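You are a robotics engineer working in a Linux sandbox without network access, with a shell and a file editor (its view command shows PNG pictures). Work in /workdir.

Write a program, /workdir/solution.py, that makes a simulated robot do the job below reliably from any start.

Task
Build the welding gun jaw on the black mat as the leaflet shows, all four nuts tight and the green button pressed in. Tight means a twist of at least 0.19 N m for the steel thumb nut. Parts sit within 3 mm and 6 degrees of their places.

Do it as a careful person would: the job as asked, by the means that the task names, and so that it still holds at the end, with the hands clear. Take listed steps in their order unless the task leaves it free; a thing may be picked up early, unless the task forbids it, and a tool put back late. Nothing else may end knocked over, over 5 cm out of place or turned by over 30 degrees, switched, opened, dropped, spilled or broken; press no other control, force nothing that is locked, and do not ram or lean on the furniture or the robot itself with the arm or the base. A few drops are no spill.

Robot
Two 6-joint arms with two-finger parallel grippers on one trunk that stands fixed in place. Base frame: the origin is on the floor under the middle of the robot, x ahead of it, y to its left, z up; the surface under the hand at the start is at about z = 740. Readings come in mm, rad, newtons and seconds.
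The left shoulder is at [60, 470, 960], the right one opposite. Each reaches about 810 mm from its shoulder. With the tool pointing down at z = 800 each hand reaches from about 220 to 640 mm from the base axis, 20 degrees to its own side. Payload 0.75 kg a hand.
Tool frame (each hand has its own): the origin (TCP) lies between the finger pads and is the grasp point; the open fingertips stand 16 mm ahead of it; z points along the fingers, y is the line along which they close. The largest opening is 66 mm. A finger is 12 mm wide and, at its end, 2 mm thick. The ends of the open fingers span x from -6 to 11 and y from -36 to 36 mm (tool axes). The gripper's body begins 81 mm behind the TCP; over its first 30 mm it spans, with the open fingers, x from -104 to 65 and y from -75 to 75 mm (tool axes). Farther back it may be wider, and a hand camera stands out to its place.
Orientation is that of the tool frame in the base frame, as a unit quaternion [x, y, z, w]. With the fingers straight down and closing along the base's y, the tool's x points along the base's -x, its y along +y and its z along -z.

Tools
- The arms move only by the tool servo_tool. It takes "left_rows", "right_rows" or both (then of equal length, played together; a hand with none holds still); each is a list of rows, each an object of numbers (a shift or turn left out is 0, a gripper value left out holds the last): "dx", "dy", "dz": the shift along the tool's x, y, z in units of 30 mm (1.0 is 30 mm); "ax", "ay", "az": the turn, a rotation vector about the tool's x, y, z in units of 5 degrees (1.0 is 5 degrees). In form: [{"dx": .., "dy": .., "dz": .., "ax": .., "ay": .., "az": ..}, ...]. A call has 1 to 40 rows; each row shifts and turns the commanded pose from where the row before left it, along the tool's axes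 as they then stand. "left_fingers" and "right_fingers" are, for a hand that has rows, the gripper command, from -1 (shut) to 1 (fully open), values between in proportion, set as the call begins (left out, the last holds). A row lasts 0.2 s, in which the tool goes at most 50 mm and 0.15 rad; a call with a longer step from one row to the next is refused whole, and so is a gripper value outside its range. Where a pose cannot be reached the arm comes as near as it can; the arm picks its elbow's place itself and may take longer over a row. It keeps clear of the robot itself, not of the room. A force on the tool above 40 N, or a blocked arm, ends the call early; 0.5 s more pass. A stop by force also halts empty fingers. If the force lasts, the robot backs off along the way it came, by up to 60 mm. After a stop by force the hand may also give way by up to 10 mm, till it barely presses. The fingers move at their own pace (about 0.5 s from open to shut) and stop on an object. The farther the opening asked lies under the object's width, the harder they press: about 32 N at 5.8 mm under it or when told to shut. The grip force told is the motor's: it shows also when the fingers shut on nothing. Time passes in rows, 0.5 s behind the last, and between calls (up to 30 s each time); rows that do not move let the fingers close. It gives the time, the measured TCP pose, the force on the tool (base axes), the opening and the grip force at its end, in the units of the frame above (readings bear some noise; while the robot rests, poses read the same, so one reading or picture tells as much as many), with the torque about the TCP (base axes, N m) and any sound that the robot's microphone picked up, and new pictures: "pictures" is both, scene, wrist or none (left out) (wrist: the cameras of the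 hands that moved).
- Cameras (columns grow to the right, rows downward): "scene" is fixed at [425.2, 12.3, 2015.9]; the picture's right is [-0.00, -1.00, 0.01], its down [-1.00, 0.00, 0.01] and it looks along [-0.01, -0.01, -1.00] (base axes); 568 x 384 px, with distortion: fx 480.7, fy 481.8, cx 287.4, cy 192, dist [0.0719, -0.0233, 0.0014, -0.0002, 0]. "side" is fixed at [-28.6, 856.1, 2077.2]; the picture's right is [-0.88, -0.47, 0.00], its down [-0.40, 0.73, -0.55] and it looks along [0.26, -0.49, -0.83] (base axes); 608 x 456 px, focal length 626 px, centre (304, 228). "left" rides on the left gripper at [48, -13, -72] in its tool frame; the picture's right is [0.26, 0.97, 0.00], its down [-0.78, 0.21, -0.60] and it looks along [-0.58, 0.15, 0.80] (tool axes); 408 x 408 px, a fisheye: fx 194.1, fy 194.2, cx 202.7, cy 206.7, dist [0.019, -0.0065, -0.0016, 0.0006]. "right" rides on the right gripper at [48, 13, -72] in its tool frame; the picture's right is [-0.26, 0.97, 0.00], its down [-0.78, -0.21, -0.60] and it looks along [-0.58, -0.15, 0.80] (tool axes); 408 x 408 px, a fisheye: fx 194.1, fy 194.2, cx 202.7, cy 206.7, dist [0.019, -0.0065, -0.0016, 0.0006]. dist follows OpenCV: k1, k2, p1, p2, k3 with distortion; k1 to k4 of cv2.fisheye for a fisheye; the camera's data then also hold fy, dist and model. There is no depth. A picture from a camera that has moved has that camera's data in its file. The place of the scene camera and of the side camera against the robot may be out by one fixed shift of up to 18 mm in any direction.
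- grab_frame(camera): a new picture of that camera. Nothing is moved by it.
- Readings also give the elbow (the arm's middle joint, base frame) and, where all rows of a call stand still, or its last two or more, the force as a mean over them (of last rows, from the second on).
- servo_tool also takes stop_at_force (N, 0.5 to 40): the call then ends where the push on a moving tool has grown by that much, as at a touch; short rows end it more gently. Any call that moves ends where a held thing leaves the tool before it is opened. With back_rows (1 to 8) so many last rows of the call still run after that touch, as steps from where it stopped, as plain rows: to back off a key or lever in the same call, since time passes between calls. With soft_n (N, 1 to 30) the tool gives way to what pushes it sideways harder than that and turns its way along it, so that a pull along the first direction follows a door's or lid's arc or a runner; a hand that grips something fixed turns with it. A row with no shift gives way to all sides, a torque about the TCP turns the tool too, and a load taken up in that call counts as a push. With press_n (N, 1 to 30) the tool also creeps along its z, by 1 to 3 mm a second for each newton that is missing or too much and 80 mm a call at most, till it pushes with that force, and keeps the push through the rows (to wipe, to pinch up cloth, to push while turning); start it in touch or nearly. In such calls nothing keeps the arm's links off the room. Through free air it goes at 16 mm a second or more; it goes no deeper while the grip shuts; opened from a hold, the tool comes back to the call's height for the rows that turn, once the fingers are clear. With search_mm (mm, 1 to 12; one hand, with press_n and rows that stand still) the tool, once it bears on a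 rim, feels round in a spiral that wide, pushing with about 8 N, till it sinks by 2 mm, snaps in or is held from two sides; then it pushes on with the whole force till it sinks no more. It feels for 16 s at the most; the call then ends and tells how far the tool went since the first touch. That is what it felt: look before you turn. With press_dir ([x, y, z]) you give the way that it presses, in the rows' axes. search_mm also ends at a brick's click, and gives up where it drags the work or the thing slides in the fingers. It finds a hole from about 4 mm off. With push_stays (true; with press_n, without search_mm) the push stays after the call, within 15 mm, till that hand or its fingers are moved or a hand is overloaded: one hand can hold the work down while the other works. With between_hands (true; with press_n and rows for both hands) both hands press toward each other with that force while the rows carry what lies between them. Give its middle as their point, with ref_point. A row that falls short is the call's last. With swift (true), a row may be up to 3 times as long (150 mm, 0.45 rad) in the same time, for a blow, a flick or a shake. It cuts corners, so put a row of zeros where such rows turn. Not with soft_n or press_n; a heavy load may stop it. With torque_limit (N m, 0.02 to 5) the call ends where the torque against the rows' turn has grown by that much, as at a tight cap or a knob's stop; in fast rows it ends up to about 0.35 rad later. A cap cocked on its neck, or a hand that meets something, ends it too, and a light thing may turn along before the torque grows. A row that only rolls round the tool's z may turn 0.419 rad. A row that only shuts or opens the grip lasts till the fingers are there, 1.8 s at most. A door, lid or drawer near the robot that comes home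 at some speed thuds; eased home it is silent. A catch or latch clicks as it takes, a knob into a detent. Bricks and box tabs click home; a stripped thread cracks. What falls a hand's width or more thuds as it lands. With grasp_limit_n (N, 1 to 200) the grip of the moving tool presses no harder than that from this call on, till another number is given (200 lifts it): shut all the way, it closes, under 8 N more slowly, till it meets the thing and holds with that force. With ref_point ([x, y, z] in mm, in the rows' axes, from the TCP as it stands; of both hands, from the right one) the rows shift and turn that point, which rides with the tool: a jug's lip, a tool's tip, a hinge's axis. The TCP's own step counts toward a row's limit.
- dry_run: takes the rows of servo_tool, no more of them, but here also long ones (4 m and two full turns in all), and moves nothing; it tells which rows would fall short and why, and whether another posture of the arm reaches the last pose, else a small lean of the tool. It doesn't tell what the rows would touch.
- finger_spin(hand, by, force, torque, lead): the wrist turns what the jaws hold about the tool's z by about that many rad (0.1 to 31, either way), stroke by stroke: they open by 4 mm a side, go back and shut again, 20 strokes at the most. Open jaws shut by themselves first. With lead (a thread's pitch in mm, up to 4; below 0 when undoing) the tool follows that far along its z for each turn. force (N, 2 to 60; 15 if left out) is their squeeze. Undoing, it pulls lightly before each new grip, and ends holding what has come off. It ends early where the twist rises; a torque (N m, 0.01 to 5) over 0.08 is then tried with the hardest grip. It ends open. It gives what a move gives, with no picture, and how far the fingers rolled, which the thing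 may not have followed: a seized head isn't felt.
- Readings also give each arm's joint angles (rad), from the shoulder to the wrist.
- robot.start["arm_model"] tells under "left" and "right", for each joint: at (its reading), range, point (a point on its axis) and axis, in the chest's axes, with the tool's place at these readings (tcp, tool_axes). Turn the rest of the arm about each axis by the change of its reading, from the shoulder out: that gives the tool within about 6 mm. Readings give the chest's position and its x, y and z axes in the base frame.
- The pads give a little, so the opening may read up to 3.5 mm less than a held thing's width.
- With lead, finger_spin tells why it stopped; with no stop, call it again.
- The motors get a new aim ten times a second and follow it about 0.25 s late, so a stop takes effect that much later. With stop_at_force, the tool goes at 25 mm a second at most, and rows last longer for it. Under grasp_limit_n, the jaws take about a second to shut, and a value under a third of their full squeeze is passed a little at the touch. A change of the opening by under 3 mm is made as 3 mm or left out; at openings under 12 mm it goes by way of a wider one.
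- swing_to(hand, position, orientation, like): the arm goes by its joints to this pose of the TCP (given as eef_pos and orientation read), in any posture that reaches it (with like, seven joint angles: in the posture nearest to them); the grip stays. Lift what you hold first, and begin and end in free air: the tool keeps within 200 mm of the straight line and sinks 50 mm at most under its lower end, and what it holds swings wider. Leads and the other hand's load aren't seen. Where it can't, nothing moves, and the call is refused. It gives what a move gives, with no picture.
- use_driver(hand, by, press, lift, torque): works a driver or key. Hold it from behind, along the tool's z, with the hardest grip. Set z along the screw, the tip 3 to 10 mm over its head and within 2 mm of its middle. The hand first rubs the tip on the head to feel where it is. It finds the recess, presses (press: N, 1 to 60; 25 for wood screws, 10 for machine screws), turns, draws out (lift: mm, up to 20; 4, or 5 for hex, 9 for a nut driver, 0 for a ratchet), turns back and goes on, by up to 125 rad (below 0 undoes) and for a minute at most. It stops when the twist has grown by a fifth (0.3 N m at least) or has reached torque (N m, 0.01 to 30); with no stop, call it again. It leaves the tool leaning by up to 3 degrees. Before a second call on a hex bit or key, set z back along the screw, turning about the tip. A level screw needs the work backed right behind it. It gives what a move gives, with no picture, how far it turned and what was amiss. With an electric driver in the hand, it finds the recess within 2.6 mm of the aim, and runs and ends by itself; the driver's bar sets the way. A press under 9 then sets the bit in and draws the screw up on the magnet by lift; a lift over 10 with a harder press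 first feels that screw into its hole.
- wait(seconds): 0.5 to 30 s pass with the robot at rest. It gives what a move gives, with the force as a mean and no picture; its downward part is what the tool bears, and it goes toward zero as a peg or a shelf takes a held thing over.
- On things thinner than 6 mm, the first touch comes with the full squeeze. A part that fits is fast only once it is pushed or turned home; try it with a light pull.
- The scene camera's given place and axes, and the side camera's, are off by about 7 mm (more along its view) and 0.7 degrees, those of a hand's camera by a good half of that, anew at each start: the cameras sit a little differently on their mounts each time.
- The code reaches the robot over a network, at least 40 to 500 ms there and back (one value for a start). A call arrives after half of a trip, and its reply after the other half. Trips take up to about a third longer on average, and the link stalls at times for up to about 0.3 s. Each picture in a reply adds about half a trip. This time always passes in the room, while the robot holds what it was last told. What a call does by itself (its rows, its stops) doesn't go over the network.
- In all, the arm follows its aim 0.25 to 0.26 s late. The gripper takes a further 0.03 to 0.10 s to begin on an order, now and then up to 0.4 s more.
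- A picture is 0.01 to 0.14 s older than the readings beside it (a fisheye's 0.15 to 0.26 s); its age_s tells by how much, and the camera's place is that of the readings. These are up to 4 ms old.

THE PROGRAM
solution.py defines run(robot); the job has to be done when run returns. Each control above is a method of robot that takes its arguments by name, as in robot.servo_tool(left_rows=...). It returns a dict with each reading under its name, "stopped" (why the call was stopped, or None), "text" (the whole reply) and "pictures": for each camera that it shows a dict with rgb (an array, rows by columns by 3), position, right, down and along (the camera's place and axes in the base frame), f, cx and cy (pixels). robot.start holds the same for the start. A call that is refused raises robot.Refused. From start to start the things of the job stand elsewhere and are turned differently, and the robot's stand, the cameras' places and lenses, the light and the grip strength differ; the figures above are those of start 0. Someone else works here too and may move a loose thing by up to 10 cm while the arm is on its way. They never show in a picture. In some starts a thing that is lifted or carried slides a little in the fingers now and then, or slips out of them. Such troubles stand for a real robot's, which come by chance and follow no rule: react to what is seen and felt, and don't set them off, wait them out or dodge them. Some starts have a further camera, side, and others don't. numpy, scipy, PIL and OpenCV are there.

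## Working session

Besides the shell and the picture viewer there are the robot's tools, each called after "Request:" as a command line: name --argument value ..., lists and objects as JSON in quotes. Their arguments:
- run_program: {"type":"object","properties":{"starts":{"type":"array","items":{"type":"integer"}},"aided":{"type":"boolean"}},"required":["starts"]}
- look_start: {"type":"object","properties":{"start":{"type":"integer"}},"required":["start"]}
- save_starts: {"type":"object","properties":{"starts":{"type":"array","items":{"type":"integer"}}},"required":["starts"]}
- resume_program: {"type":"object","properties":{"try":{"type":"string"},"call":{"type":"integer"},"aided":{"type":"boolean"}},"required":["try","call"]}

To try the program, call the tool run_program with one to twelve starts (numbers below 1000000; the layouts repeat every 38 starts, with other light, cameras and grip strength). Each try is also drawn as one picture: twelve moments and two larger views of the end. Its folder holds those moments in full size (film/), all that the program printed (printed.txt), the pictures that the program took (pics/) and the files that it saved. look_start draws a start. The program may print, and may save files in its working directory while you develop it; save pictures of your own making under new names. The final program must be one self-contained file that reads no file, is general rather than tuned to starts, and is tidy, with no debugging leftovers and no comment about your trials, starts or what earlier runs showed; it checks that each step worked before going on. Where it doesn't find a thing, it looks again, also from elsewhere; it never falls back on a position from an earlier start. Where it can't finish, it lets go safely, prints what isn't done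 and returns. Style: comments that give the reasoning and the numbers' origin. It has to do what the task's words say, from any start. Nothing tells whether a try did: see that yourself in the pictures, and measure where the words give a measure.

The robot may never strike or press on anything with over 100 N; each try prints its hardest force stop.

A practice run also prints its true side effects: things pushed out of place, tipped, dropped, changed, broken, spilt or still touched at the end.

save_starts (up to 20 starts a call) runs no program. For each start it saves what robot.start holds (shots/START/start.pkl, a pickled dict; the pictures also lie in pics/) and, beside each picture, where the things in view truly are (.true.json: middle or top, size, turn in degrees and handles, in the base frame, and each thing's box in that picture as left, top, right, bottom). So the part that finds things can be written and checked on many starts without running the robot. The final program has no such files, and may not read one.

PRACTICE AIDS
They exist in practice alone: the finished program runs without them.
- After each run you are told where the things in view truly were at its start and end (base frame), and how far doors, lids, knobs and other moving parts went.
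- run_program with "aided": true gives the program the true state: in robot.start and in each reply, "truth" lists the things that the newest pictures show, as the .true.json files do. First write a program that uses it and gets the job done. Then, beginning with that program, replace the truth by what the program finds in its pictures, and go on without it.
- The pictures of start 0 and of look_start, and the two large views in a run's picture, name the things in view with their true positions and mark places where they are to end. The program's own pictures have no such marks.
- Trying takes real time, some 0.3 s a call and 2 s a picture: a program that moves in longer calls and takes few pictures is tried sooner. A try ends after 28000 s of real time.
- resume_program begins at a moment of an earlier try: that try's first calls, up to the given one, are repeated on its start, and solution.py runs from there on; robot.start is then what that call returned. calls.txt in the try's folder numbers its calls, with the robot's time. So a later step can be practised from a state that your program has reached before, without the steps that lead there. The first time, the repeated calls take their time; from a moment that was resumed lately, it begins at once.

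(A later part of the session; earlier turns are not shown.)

View /workdir/v/a.png

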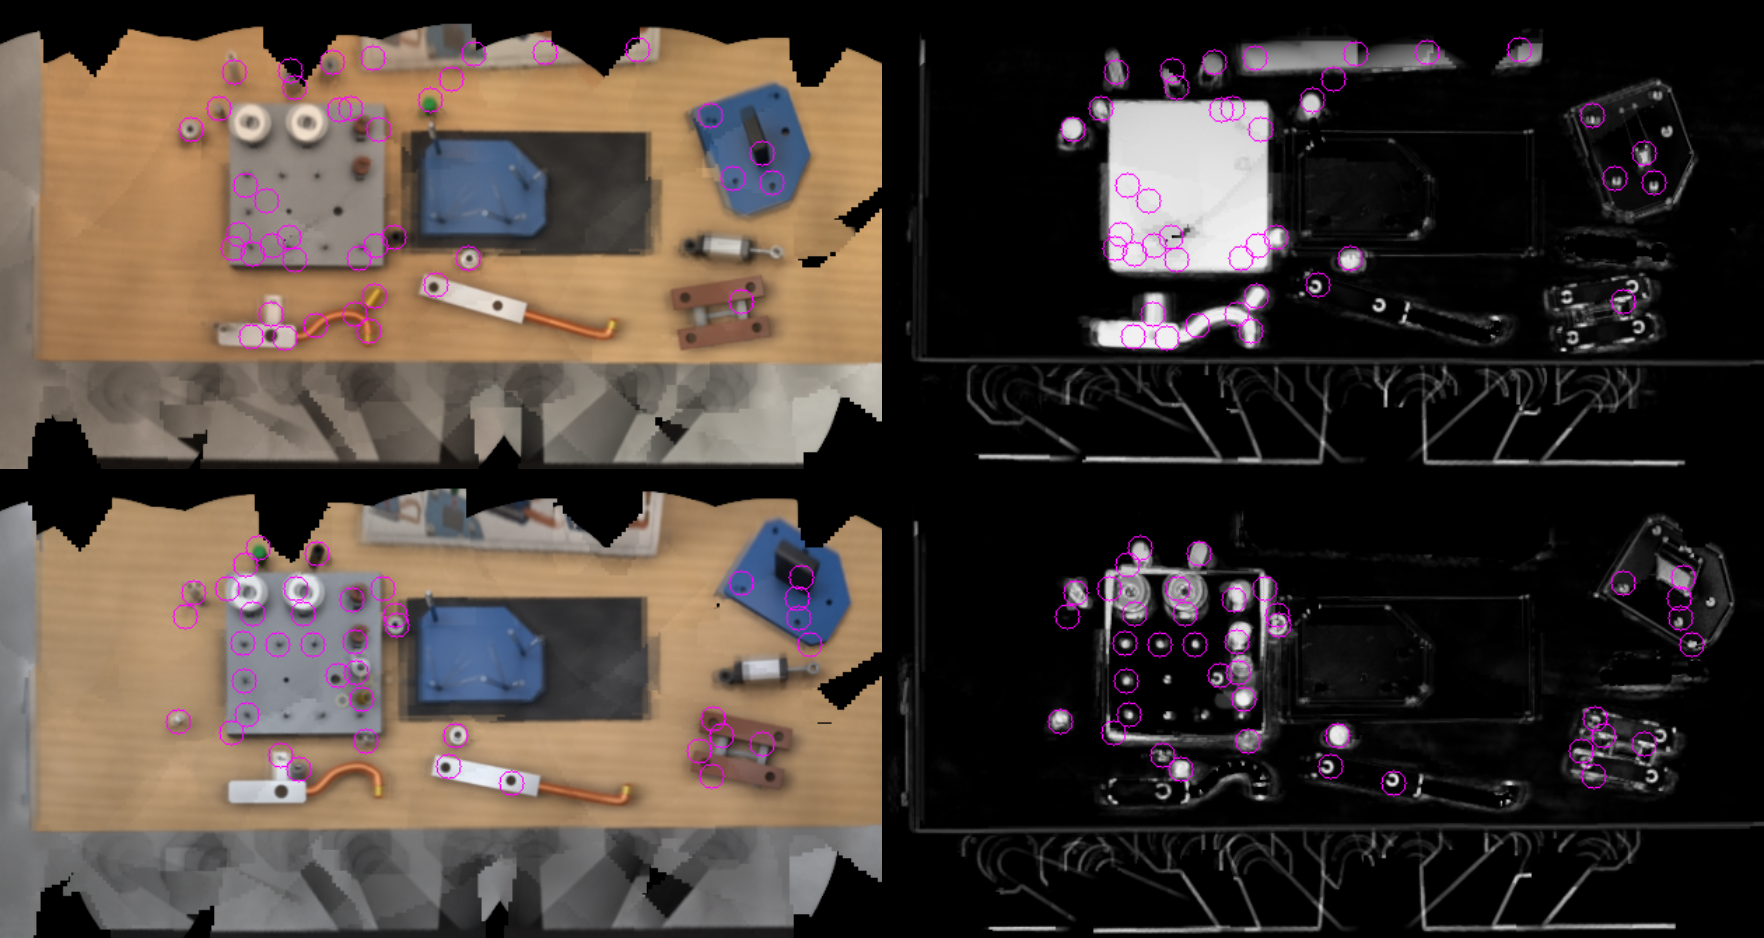

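```bash
cd /workdir && ls && wc -l src/*.py
```

```text
aid.py
built.py
bundle.pkl
bundle.py
bundle2.pkl
dev.py
exp_base.py
fing.pkl
fing.py
fing2.pkl
kin.py
mk.py
mo.py
models_dev.py
pics
runs
shots
solution.py
src
start0
t1.py
t10.py
t11.py
t12.py
t13.py
t14.py
t15.py
t16.py
t17.py
t18.py
t19.py
t2.py
t20.py
t21.py
t22.py
t3.py
t4.py
t5.py
t6.py
t7.py
t8.py
t9.py
tab.py
v
vis.py
x1.py
x2.py
x3.py
xl.py
  265 src/a_geometry.py
  155 src/b_camera.py
  120 src/c_parts.py
  216 src/d_belief.py
  235 src/e_arm.py
  122 src/f_eyes.py
  454 src/g_finder.py
 1567 total
```

```bash
cd /workdir && cat src/a_geometry.py src/b_camera.py
```

```text
import itertools

import cv2
import numpy as np
from scipy.spatial import ConvexHull

# ----------------------------------------------------------------------------------------------
# Rigid motions. Lengths are mm, angles rad, poses 4 x 4 matrices.
# ----------------------------------------------------------------------------------------------
X, Y, Z = np.eye(3)
DEG = np.pi / 180
TABLE = 740.0  # the bench top, from the task's description


def norm(v):
    return np.linalg.norm(v, axis=-1)


def unit(v):
    v = np.asarray(v, float)
    return v / (norm(v)[..., None] + 1e-12)


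def wrap(angle):
    return (angle + np.pi) % (2 * np.pi) - np.pi


def rot(v):
    return cv2.Rodrigues(np.asarray(v, float))[0]


def rotvec(R):
    v = np.array([R[2, 1] - R[1, 2], R[0, 2] - R[2, 0], R[1, 0] - R[0, 1]]) / 2
    s, c = norm(v), (np.trace(R[:3, :3]) - 1) / 2
    if s < 1e-6 and c < 0:
        return cv2.Rodrigues(np.ascontiguousarray(R[:3, :3]))[0].ravel()
    return v * (np.arctan2(s, c) / s if s > 1e-12 else 1.0)


def angle_between(a, b):
    return np.arctan2(norm(np.cross(a, b)), np.dot(a, b))


def turn_onto(a, b):
    """The least rotation that takes direction a onto b."""
    axis = np.cross(a, b)
    if norm(axis) < 1e-9:
        axis = np.cross(a, X if abs(unit(a)[0]) < 0.9 else Y)
    return rot(unit(axis) * angle_between(a, b))


def pose(p=(0, 0, 0), R=None):
    T = np.eye(4)
    T[:3, 3] = p
    if R is not None:
        T[:3, :3] = R
    return T


def flat_pose(x, y, z, yaw=0.0):
    return pose((x, y, z), rot(Z * yaw))


def inverse(T):
    return pose(-T[:3, :3].T @ T[:3, 3], T[:3, :3].T)


def apply(T, points):
    return np.asarray(points, float) @ T[:3, :3].T + T[:3, 3]


def shifted(T, by):
    return pose(T[:3, 3] + by, T[:3, :3])


def nudged(T, step):
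    """T shifted by step[:3] and turned by step[3:] about its own origin, in the outer axes."""
    return pose(T[:3, 3] + step[:3], rot(step[3:]) @ T[:3, :3])


def gap(T, U):
    """The step for which nudged(T, step) is U."""
    return np.r_[U[:3, 3] - T[:3, 3], rotvec(U[:3, :3] @ T[:3, :3].T)]


def heading(T):
    return np.arctan2(T[1, 0], T[0, 0])


def cross_matrix(v):
    return np.array([[0, -v[2], v[1]], [v[2], 0, -v[0]], [-v[1], v[0], 0.0]])


# ----------------------------------------------------------------------------------------------
# Shapes: unions of convex solids, with the lines that a camera sees of them.
# ----------------------------------------------------------------------------------------------
class Piece:
    """One convex solid or one mark on a face.

    planes: rows (n, d), inside where n.x <= d.   creases: rows (point, tangent, n1, n2) along the
    edges between two faces.   limbs: rows (axis point, axis, radius) of round walls, whose outline
    depends on the viewer.   skin: rows (point, normal) on the surface.
    """

    def __init__(self, paint, planes=None, creases=(), limbs=(), skin=(), bore=None):
        self.paint, self.planes, self.bore = paint, planes, bore
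        self.creases = np.vstack(creases) if len(creases) else np.zeros((0, 12))
        self.limbs = np.vstack(limbs) if len(limbs) else np.zeros((0, 7))
        self.skin = np.vstack(skin) if len(skin) else np.zeros((0, 6))


def columns(points, *others):
    return np.hstack([points] + [np.broadcast_to(o, (len(points), np.shape(o)[-1])) for o in others])


def along(a, b, step, least=1):
    n = max(least, int(norm(b - a) / step + 0.37))
    return a + (np.arange(n)[:, None] + 0.5) / n * (b - a)


def circle(axis, n):
    u = unit(np.cross(axis, Y if abs(axis[1]) < 0.9 else X))
    a = (np.arange(n)[:, None] + 0.5) * 2 * np.pi / n
    return np.cos(a) * u + np.sin(a) * np.cross(axis, u)


def prism(lower, upper, paint, step=4.0):
    """The solid between two level, convex, anticlockwise rings of corners."""
    lower, upper = np.array(lower, float), np.array(upper, float)
    sides = unit(np.cross(np.roll(lower, -1, 0) - lower, upper - lower))
    planes = np.vstack([np.c_[sides, (sides * lower).sum(1)], [*Z, upper[0, 2]], [*-Z, -lower[0, 2]]])
    creases, skin = [], []
    for i, side in enumerate(sides):
        j = (i + 1) % len(sides)
        for ring, face in ((lower, -Z), (upper, Z)):
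            creases.append(columns(along(ring[i], ring[j], step), unit(ring[j] - ring[i]), side, face))
        creases.append(columns(along(lower[i], upper[i], step), unit(upper[i] - lower[i]), side, sides[i - 1]))
        for a in along(lower[i], upper[i], 1.5 * step):
            b = lower[j] + (upper[j] - lower[j]) * (a[2] - lower[0, 2]) / (upper[0, 2] - lower[0, 2])
            skin.append(columns(along(a, b, 1.5 * step), side))
    for ring, face in ((lower, -Z), (upper, Z)):
        low, high = ring.min(0), ring.max(0)
        grid = (along(low * X, high * X, 1.5 * step)[:, None] + along(low * Y, high * Y, 1.5 * step)).reshape(-1, 3) + low * Z
        skin.append(columns(grid[(grid @ sides.T < planes[:-2, 3] - 1).all(1)], face))
    return Piece(paint, planes, creases, skin=skin)


def slab(outline, z0, z1, paint, step=4.0):
    return prism([(x, y, z0) for x, y in outline], [(x, y, z1) for x, y in outline], paint, step)


def rectangle(x0, x1, y0, y1, z):
    y0, y1 = sorted((y0, y1))
    return [(x0, y0, z), (x1, y0, z), (x1, y1, z), (x0, y1, z)]


def box(x0, x1, y0, y1, z0, z1, paint, step=4.0):
    return prism(rectangle(x0, x1, y0, y1, z0), rectangle(x0, x1, y0, y1, z1), paint, step)


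def rod(a, b, radius, paint, rims=(True, True), step=2.5):
    a, b = np.array(a, float), np.array(b, float)
    axis = unit(b - a)
    sides = circle(axis, 10)
    planes = np.vstack([np.c_[sides, sides @ a + radius * np.cos(np.pi / 10)], [*axis, axis @ b], [*-axis, -axis @ a]])
    out = circle(axis, max(12, int(2 * np.pi * radius / step + 0.37)))
    creases, skin = [], [columns(c + radius * sides, sides) for c in along(a, b, 2 * step)]
    for end, face, has_rim in ((a, -axis, rims[0]), (b, axis, rims[1])):
        if has_rim:
            creases.append(columns(end + radius * out, np.cross(axis, out), out, face))
            skin += [columns(end + share * radius * sides, face) for share in (0.3, 0.78)]
    return Piece(paint, planes, creases, [columns(along(a, b, step, 2), axis, [radius])], skin)


def post(x, y, z0, z1, diameter, paint, rims=(True, True)):
    return rod((x, y, z0), (x, y, z1), diameter / 2, paint, rims)


def tube(path, radius, paint):
    return [rod(a, b, radius, paint, (False, False), 4.0) for a, b in zip(path, path[1:])]


def hole(x, y, z0, z1, diameter, through=True):
    out = circle(Z, max(12, int(np.pi * diameter / 2.5 + 0.37)))
    faces = ((z1, Z), (z0, -Z)) if through else ((z1, Z),)
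    creases = [columns((x, y, z) + diameter / 2 * out, np.cross(Z, out), n, n) for z, n in faces]
    return Piece("hole", creases=creases, bore=(x, y, z0, z1, diameter / 2))


def lump(points, paint):
    """The convex hull of some points, as an obstacle without lines of its own."""
    faces = ConvexHull(points).equations * [1, 1, 1, -1]
    _, first = np.unique(np.round(faces, 4), axis=0, return_index=True)
    piece = Piece(paint, faces[first])
    piece.corners = np.array(points, float)
    return piece


class Shape:
    def __init__(self, *pieces):
        self.pieces = pieces
        self.bores = [p.bore for p in pieces if p.bore]
        self.creases = np.vstack([p.creases for p in pieces])
        self.limbs = np.vstack([p.limbs for p in pieces])
        self.crease_piece = np.concatenate([np.full(len(p.creases), i) for i, p in enumerate(pieces)])
        self.limb_piece = np.concatenate([np.full(len(p.limbs), i) for i, p in enumerate(pieces)])
        solids = [p.planes for p in pieces if p.planes is not None]
        most = max(map(len, solids))
        self.planes = np.array([np.vstack([s, np.repeat(s[:1], most - len(s), 0)]) for s in solids])
        skin = np.vstack([p.skin for p in pieces])
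        paint = np.concatenate([np.full(len(p.skin), p.paint, object) for p in pieces])
        bare = self.depth(skin[:, :3] + 0.8 * skin[:, 3:]) > 0
        for x, y, _, _, radius in self.bores:
            bare &= norm(skin[:, :2] - (x, y)) > radius + 0.7
        self.skin, self.paint = skin[bare], paint[bare]
        self.cloud = np.vstack([skin[:, :3], self.creases[:, :3]] + [getattr(p, "corners", np.zeros((0, 3))) for p in pieces])
        self.middle = (self.cloud.min(0) + self.cloud.max(0)) / 2
        self.radius = norm(self.cloud - self.middle).max()

    def depth(self, points):
        """Distance to the nearest solid, below zero inside (an underestimate off corners)."""
        heights = points @ self.planes[..., :3].reshape(-1, 3).T - self.planes[..., 3].ravel()
        return heights.reshape(len(points), *self.planes.shape[:2]).max(2).min(1)

    def sunk(self, points, depth):
        """Which points lie at least this deep in a solid (below zero: that near to one), and not in a hole."""
        inside = self.depth(points) < -depth
        for x, y, _, _, radius in self.bores:
            inside &= norm(points[:, :2] - (x, y)) > radius + depth
        return inside

    def hides(self, points, eye, margin=-0.35):
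        """Which points lie behind or in a solid as seen from eye (all in the shape's frame)."""
        hidden = np.zeros(len(points), bool)
        sight = eye - points
        share = np.clip(((self.middle - points) * sight).sum(1) / (sight ** 2).sum(1), 0, 1)
        near = norm(points + share[:, None] * sight - self.middle) < self.radius + abs(margin) + 1
        if near.any():
            normals, size = self.planes[..., :3].reshape(-1, 3).T, (near.sum(), *self.planes.shape[:2])
            room = (self.planes[..., 3].ravel() + margin - points[near] @ normals).reshape(size)
            rate = (sight[near] @ normals).reshape(size)
            share = room / np.where(np.abs(rate) < 1e-9, 1e-9, rate)
            enters = np.where(rate < -1e-9, share, 0).max(2)
            leaves = np.where(rate >= -1e-9, share, 1).min(2)
            hidden[near] = (np.maximum(enters, 0) < np.minimum(leaves, 1)).any(1)
        return hidden

    def lines(self, eye):
        """Points, tangents, outward directions, piece numbers and is-outline flags facing eye."""
        P, T, N1, N2 = np.split(self.creases, 4, 1)
        sight = unit(eye - P)
        front1, front2 = (sight * N1).sum(1) > 0.02, (sight * N2).sum(1) > 0.02
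        C, A, r = self.limbs[:, :3], self.limbs[:, 3:6], self.limbs[:, 6:]
        towards = eye - C
        towards -= (towards * A).sum(1, keepdims=True) * A
        sine = np.minimum(r / (norm(towards)[:, None] + 1e-9), 1)
        forward, aside = unit(towards) * sine, np.cross(A, unit(towards)) * np.sqrt(1 - sine ** 2)
        outside = sine[:, 0] < 0.9
        return dict(
            points=np.vstack([P, C + r * (forward + aside), C + r * (forward - aside)]),
            tangents=np.vstack([T, A, A]),
            outward=np.vstack([N1 + N2, forward + aside, forward - aside]),
            piece=np.r_[self.crease_piece, self.limb_piece, self.limb_piece],
            outline=np.r_[front1 != front2, outside, outside],
            facing=np.r_[front1 | front2, outside, outside])


# ----------------------------------------------------------------------------------------------
# Pictures
# ----------------------------------------------------------------------------------------------
def some(table, keep):
    return {name: column[keep] for name, column in table.items()}


def log_colours(rgb):
    logs = np.log(rgb.astype(np.float32) + 8)
    return logs @ np.array([[1, -1, 0], [0, -1, 1], [1 / 3] * 3], np.float32).T


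def edge_field(tones, clarity):
    """Clarity times (cos, sin) of twice the edge's direction at each pixel, thinned to the edge's middle."""
    gx, gy = (cv2.Sobel(tones, cv2.CV_32F, dx, 1 - dx, ksize=3) / 8 for dx in (1, 0))
    xx, yy, xy = (gx * gx).sum(-1), (gy * gy).sum(-1), (gx * gy).sum(-1)
    power = xx + yy + 1e-6
    weight = clarity(np.sqrt(power)) / cv2.dilate(power, np.ones((3, 3)))
    return np.stack([(xx - yy) * weight, 2 * xy * weight], -1).astype(np.float32)


def doubled(directions):
    x, y = np.moveaxis(directions, -1, 0)
    return np.stack([x * x - y * y, 2 * x * y], -1)


class View:
    """A picture with its lens and its pose T (columns: right, down, along)."""
    # Brightness and two colour differences; colour counts double, since shadows hardly change it.
    MIX = np.array([[0.33, 0.34, 0.33], [1.0, 0.0, -1.0], [-0.6, 1.2, -0.6]], np.float32)

    def __init__(self, picture):
        self.rgb = np.asarray(picture["rgb"])
        self.told = pose(picture["position"], self.nearest_rotation(picture))
        self.frame = None  # the filter's estimate of the pose, once there is one
        self.used = set()  # the things whose edges in this picture the filter has had
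        self.focal = np.array([picture["f"], picture.get("fy", picture["f"])])
        self.centre = np.array([picture["cx"], picture["cy"]])
        self.fisheye = picture.get("model") == "fisheye"
        self.dist = np.asarray(picture.get("dist", np.zeros(5)), float)
        self.screens = []  # (shape, pose in the camera's frame, margin) of the camera's own gripper
        self.tones = self.rgb.astype(np.float32) @ self.MIX.T
        # Most of a picture is even, so its usual slope is the grain that an edge has to stand out of.
        middle = cv2.blur(self.tones[40:200, 100:300], (3, 1))
        self.grain = float(np.percentile(norm(middle[2:] - middle[:-2]) / 2, 40))

    @staticmethod
    def nearest_rotation(picture):
        u, _, vt = np.linalg.svd(np.array([picture["right"], picture["down"], picture["along"]], float).T)
        return u @ vt

    @property
    def T(self):
        return self.told if self.frame is None else self.frame.T

    @property
    def eye(self):
        return self.T[:3, 3]

    def pixels(self, points):
        T = self.T
        q = (points - T[:3, 3]) @ T[:3, :3]
        k = self.dist
        if self.fisheye:
            r = np.hypot(q[..., 0], q[..., 1]) + 1e-9
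            t = np.minimum(np.arctan2(r, q[..., 2]), 1.5)
            t2 = t * t
            xy = q[..., :2] * (t * (1 + t2 * (k[0] + t2 * (k[1] + t2 * (k[2] + t2 * k[3])))) / r)[..., None]
        else:
            x, y = (np.clip(q[..., i] / np.maximum(q[..., 2], 1), -1.2, 1.2) for i in (0, 1))
            r2 = x * x + y * y
            s = 1 + r2 * (k[0] + r2 * (k[1] + r2 * k[4]))
            xy = np.stack([x * s + 2 * k[2] * x * y + k[3] * (r2 + 2 * x * x),
                           y * s + k[2] * (r2 + 2 * y * y) + 2 * k[3] * x * y], -1)
        return xy * self.focal + self.centre

    def rays(self, pixels):
        xy, k = (np.asarray(pixels, float) - self.centre) / self.focal, self.dist
        if self.fisheye:
            r = t = norm(xy) + 1e-9
            for _ in range(5):
                t2 = t * t
                t = r / (1 + t2 * (k[0] + t2 * (k[1] + t2 * (k[2] + t2 * k[3]))))
            q = np.concatenate([xy * (np.sin(t) / r)[..., None], np.cos(t)[..., None]], -1)
        else:
            bare = xy
            for _ in range(5):
                r2 = (bare ** 2).sum(-1, keepdims=True)
                bare = xy / (1 + r2 * (k[0] + r2 * (k[1] + r2 * k[4])))
            q = unit(np.concatenate([bare, np.ones_like(bare[..., :1])], -1))
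        return q @ self.T[:3, :3].T

    def on_level(self, pixels, z):
        rays = self.rays(pixels)
        return self.eye + rays * ((z - self.eye[2]) / np.minimum(rays[..., 2], -0.02))[..., None]

    def inside(self, pixels, border=3):
        height, width = self.rgb.shape[:2]
        ok = ((pixels > border) & (pixels < (width - 1 - border, height - 1 - border))).all(-1)
        if self.fisheye:  # the lens's image circle ends 62 degrees off its axis
            ok &= norm((pixels - self.centre) / self.focal) < 1.07 - border / self.focal[0]
        return ok

    def sees(self, points, others=()):
        """Which points are in the picture and not behind the gripper or one of others (shape, pose)."""
        ok = self.inside(self.pixels(points))
        screens = [(shape, self.T @ T, margin) for shape, T, margin in self.screens]
        for shape, T, margin in screens + [(shape, T, -0.35) for shape, T in others]:
            if ok.any():
                back = inverse(T)
                ok[ok] = ~shape.hides(apply(back, points[ok]), apply(back, self.eye), margin)
        return ok

    def lines_of(self, shape, T):
        """The lines of a shape at pose T that face this camera, in the base frame."""
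        lines = shape.lines(apply(inverse(T), self.eye))
        lines.update(points=apply(T, lines["points"]), tangents=lines["tangents"] @ T[:3, :3].T, outward=lines["outward"] @ T[:3, :3].T)
        return some(lines, lines["facing"] & (norm(np.cross(lines["tangents"], unit(lines["points"] - self.eye))) > 0.2))

    def across(self, points, tangents):
        """Pixels, their lines' normals in the picture, and px along that normal per mm of shift."""
        at = self.pixels(points)
        slopes = (self.pixels(points[:, None] + 0.05 * np.eye(3)) - at[:, None]) / 0.05
        run = unit(np.einsum("nij,ni->nj", slopes, tangents))
        normals = run[:, ::-1] * (1, -1)
        return at, normals, np.einsum("nij,nj->ni", slopes, normals)

    @staticmethod
    def sample(image, pixels):
        flat = pixels.reshape(-1, 2).astype(np.float32)
        count = len(flat)
        flat = np.vstack([flat, np.zeros((-count % 256 or 0, 2), np.float32)]).reshape(-1, 256, 2)
        if not count:
            return np.zeros(pixels.shape[:-1] + image.shape[2:], image.dtype)
        values = cv2.remap(image, flat, None, cv2.INTER_LINEAR, borderMode=cv2.BORDER_REPLICATE)
        return values.reshape(-1, *image.shape[2:])[:count].reshape(pixels.shape[:-1] + image.shape[2:])

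    def edges_near(self, at, normals, reach, most=3):
        """Offsets (px) and clarity (0 to 1) of the clearest edges that cross each normal within reach."""
        steps = np.arange(-2 * int(reach) - 4, 2 * int(reach) + 5) / 2
        spots = at[:, None] + steps[:, None] * normals[:, None]
        run = normals[:, None, ::-1] * (1, -1)
        profile = sum(self.sample(self.tones, spots + k * run) for k in (-1, 0, 1)) / 3
        slope = norm(profile[:, 3:] - profile[:, :-3]) / 1.5
        steps = (steps[3:] + steps[:-3]) / 2
        before, here, after = slope[:, :-2], slope[:, 1:-1], slope[:, 2:]
        peaks = np.where((here >= before) & (here > after), here, 0)
        exact = steps[1:-1] + 0.25 * (before - after) / np.minimum(before - 2 * here + after, -1e-6)
        order = np.argsort(-peaks, 1)[:, :most]
        return np.take_along_axis(exact, order, 1), self.clarity(np.take_along_axis(peaks, order, 1))

    def clarity(self, slope):
        return np.clip((slope - 1.0 - 1.8 * self.grain) / (7 + 2 * self.grain), 0, 1)
```

```bash
cd /workdir && cat src/c_parts.py
```

```text
# ----------------------------------------------------------------------------------------------
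# The parts, as measured in hand-camera pictures. Rounded edges make small parts look about 0.4 mm
# thinner than they are; the sizes here are the ones that a picture shows. A part's frame has its
# origin under its main hole; when built in, x points to the robot's right, y away from it, z up.
# ----------------------------------------------------------------------------------------------
STUDS = dict(A=(0.0, 0.0), B=(95.0, 0.0), P=(120.0, 50.0), C=(-5.0, 100.0))
LEVER_HOLE, BUTTON_HOLE = (120.0, 100.0), (50.0, 95.0)
STUD_TOP = 62.0
PLATE = [(-25, -16.6), (130, -16.6), (147.8, 1.2), (147.8, 66.6), (95.3, 119), (-10, 119), (-25, 104)]
TRAY_PEGS = [(-85 + 50 * k, 12) for k in range(3)] + [(-86, -38.5)] + [(-80 + 53 * k, -90) for k in range(4)]
TRAY_STANDS = [(-75, 75, 15), (0, 75, 15), (75, 75, 9), (75, 20, 9)]


class Kind:
    """A sort of thing. rests: the rotations in which it lies still on a level top.

    Turned parts have a profile of (z0, z1, diameter) steps; any turn about their z is as good as another.
    """

    def __init__(self, name, pieces, count=1, profile=None, grips=(), two_faced=False, rests=(np.eye(3),)):
        self.name, self.count, self.profile, self.grips, self.two_faced = name, count, profile, grips, two_faced
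        self.shape = Shape(*pieces)
        self.rests = list(rests)
        self.height = self.shape.cloud[:, 2].max()

    def resting(self, R, x, y, level):
        """The pose with rotation R whose middle is over (x, y) and whose lowest point is on level."""
        middle = R @ self.shape.middle
        return pose((x - middle[0], y - middle[1], level - (self.shape.cloud @ R[2]).min()), R)


def turned(name, count, profile, bore, paint, leans):
    """A turned part; leans are the angles of its axis from upright at which it rests."""
    widest = max(profile, key=lambda step: step[2])
    pieces = [post(0, 0, z0, z1, d, paint, (True, d == widest[2])) for z0, z1, d in profile]
    pieces += [hole(0, 0, 0, profile[-1][1], bore)] if bore else []
    return Kind(name, pieces, count, profile, two_faced=len(profile) == 1, rests=[rot(Y * a * DEG) for a in leans])


def copper(path, tip):
    """A bent copper tube at half the block's height, and the brass tip at its end."""
    path = [np.array([x, y, 9.0]) for x, y in path + [tip]]
    return tube(path[:-1], 7.8, "copper") + tube(path[-2:], 7.3, "brass")


def unlined(piece):
    """A piece that is mostly hidden under something else, so that its edges are no guide."""
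    piece.corners, piece.creases = piece.creases[:, :3], piece.creases[:0]
    return piece


def sheet_on_stand(width, height, lean):
    """A sheet that leans back from its lower edge; only its own four edges count as lines."""
    depth = height * np.sin(lean)
    wedge = prism(rectangle(-width / 2, width / 2, 0, depth + 30, 0),
                  rectangle(-width / 2, width / 2, depth, depth + 2, height * np.cos(lean)), "paper", 12)
    wedge.creases = wedge.creases[wedge.creases[:, :3] @ wedge.planes[0, :3] > -0.1]
    return wedge


# Grips of the parts that are not turned: a point between the pads, and the width along y there.
BASE = Kind("base plate", [slab(PLATE, 0, 8, "blue")] + [post(x, y, 8, STUD_TOP, 7.4, "steel") for x, y in STUDS.values()])
MAT = Kind("mat", [box(-175, 175, -90, 90, 0, 1.8, "black", 9)])
TRAY = Kind("tray", [box(-110, 110, -115, 115, 0, 17.6, "grey", 7), hole(-25, -38.4, 0, 17.6, 6.7, False),
                     hole(45, -38.4, 0, 17.6, 12.7, False)] + [post(x, y, 17.6, 23.3, 6.2, "grey", (False, True)) for x, y in TRAY_PEGS]
            + [unlined(box(x - half, x + half, y - half, y + half, 17.6, 25.8, "grey")) for x, y, half in TRAY_STANDS])
RACK = Kind("rack", [box(x - 6, x + 6, -48, 48, 0, 12, "grey") for x in (-30, 30)] + [box(-24, 24, -3, 3, 0, 6, "grey")])
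LEAFLET = Kind("leaflet", [sheet_on_stand(420, 297, 30 * DEG)])
STRIP = Kind("brown strip", [box(-65, 65, -14.9, 14.9, 0, 6, "brown"), hole(-47.5, 0, 0, 6, 14.2), hole(47.5, 0, 0, 6, 14.2)],
             2, grips=[((x, 0, 3), 30) for x in (0, -12, 12)], two_faced=True)
STRAIGHT = Kind("straight arm", [box(-17.4, 135, -14.9, 14.9, 0, 17.6, "steel"), hole(0, 0, 0, 17.6, 13.8), hole(95, 0, 0, 17.6, 13.8)]
                + copper([(135, 0), (252, 0), (261, 4), (264, 13)], (264, 27)), grips=[((x, 0, 9), 30) for x in (72, 62, 50)])
HOOKED = Kind("hooked arm", [slab([(-71, -16), (31, -16), (35, -12), (35, 12), (31, 16), (-71, 16), (-75, 12), (-75, -12)], 0, 17.6, "steel"),
                             hole(0, 0, 0, 17.6, 18.6), box(-11, 11, 15, 60, 0, 5.8, "steel"), hole(0, 50, 0, 5.8, 6.3)]
              + copper([(35, 0), (52, 2), (80, 28), (96, 35), (114, 37), (130, 31), (140, 20), (141, 8)], (141, -7)),
              grips=[((x, 0, 9), 32) for x in (23, -24, -40)])
CYLINDER = Kind("air cylinder", [box(16, 26, -13.5, 13.5, 0, 27.4, "black", 3), box(26, 77, -12.3, 12.3, 1.4, 26, "steel", 3),
                                 box(77, 87.5, -13.5, 13.5, 0, 27.4, "black", 3), post(0, 0, 0, 11.5, 21.8, "black"), hole(0, 0, 0, 11.5, 9.6),
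                                 post(125, 0, 12, 20, 17, "steel"), hole(125, 0, 12, 20, 8), rod((87.5, 0, 15), (117, 0, 15), 2.9, "steel", (False, False))],
                grips=[((x, 0, 14), 25) for x in (52, 44, 60)], rests=[rot(X * a * np.pi / 2) for a in (0, 1, -1, 2)])
TOP = Kind("handle plate", [slab(PLATE, 0, 7.7, "blue"), box(31.4, 86.6, 39, 57.2, 7.7, 38.5, "black"), hole(*BUTTON_HOLE, 0, 7.7, 12.2)]
           + [hole(x, y, 0, 7.7, 8.6) for x, y in STUDS.values()], grips=[((59, 48, 23), 19)])
WHITE_WASHER = turned("white washer", 2, [(0, 6, 48)], 18.4, "white", [0])
BROWN_WASHER = turned("brown washer", 2, [(0, 5, 24)], 9, "brown", [0])
BUSH = turned("brass bush", 1, [(0, 29.5, 17.5)], 8.6, "brass", [0, 90])
SLEEVE = turned("white sleeve", 2, [(0, 29.7, 12.7)], 8, "white", [0, 90])
SPACER = turned("black spacer", 1, [(0, 17.6, 17.5)], 9, "black", [0, 90])
NUT = turned("thumb nut", 4, [(0, 4.6, 17), (4.6, 15.4, 24.2)], 9, "steel", [0, 90, 180])
PIN = turned("link pin", 1, [(0, 14, 5.6), (14, 22.6, 13.6)], None, "steel", [0, 74, 90, 180])
BUTTON = turned("green button", 1, [(0, 6.8, 11.3), (6.8, 17, 19.6)], None, "green", [0, 90, 180])
SMALL = (BUSH, SLEEVE, SPACER, NUT, PIN, BUTTON, WHITE_WASHER, BROWN_WASHER)
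MOVABLE = SMALL + (STRIP, STRAIGHT, HOOKED, CYLINDER, TOP)

# The gripper in the tool frame, measured from its own camera and from the other hand's. The
# fingers (y from half the opening) taper to a tip 10 mm wide whose middle is at x = 3.4.
TIP_Z, PAD_X = 17.8, 3.4
FINGERS = {side: Shape(prism(rectangle(-22.1, 19.8, side * 5.6, side * 26.8, -40), rectangle(-1.5, 8.3, 0, side * 1.9, TIP_Z), "black", 2.5),
                       rod((16.7, side * 6, -48.5), (16.7, side * 25.7, -48.5), 10.7, "black"),
                       box(-29, 21, side * 5.6, side * 26, -75, -40, "black", 8)) for side in (1, -1)}
BODY = Shape(box(-23, 23, -68, 68, -108, -60, "black", 9), box(-25, 25, -25, 25, -215, -108, "black", 12),
             box(-108, -23, -24, 24, -138, -74, "black", 12))
LENS_BOX = Shape(box(-12, 12, -12, 12, -24, -1, "black", 6))
PLATFORM = Shape(box(-300, 182, -610, 610, 770, 835, "black", 60))  # the robot's own, in the base frame

# How each paint looks beside the bench's wood: log(red / green), log(blue / green) and log brightness,
# less the wood's. Given are a face that looks up, a wall in the shade, and the scatter about them.
PAINTS = dict(
    wood=((0, 0, 0.08), (0.03, -0.04, -0.45), (0.04, 0.06, 0.15)),
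    black=((-0.18, 0.29, -0.75), (0, 0.05, -1.9), (0.08, 0.14, 0.22)),
    blue=((-0.45, 0.6, -0.2), (-0.65, 0.72, -1.5), (0.13, 0.1, 0.25)),
    brass=((0, -0.42, 0), (0.18, -0.85, -0.9), (0.1, 0.17, 0.3)),
    brown=((0.15, 0.13, -0.38), (0.2, 0.03, -1.1), (0.07, 0.08, 0.2)),
    copper=((0.29, -0.16, -0.1), (0.37, -0.24, -0.7), (0.09, 0.11, 0.3)),
    green=((-0.97, -0.29, -0.5), (-0.66, -0.46, -1.3), (0.25, 0.18, 0.3)),
    grey=((-0.22, 0.32, 0.08), (-0.12, 0.23, -0.9), (0.04, 0.06, 0.15)),
    steel=((-0.21, 0.3, 0.42), (-0.03, 0.08, -0.55), (0.06, 0.09, 0.25)),
    white=((-0.2, 0.28, 0.4), (-0.1, 0.19, -0.35), (0.05, 0.07, 0.2)),
    paper=((-0.12, 0.17, 0.1), (-0.3, 0.35, -0.7), (0.08, 0.09, 0.25)))
```

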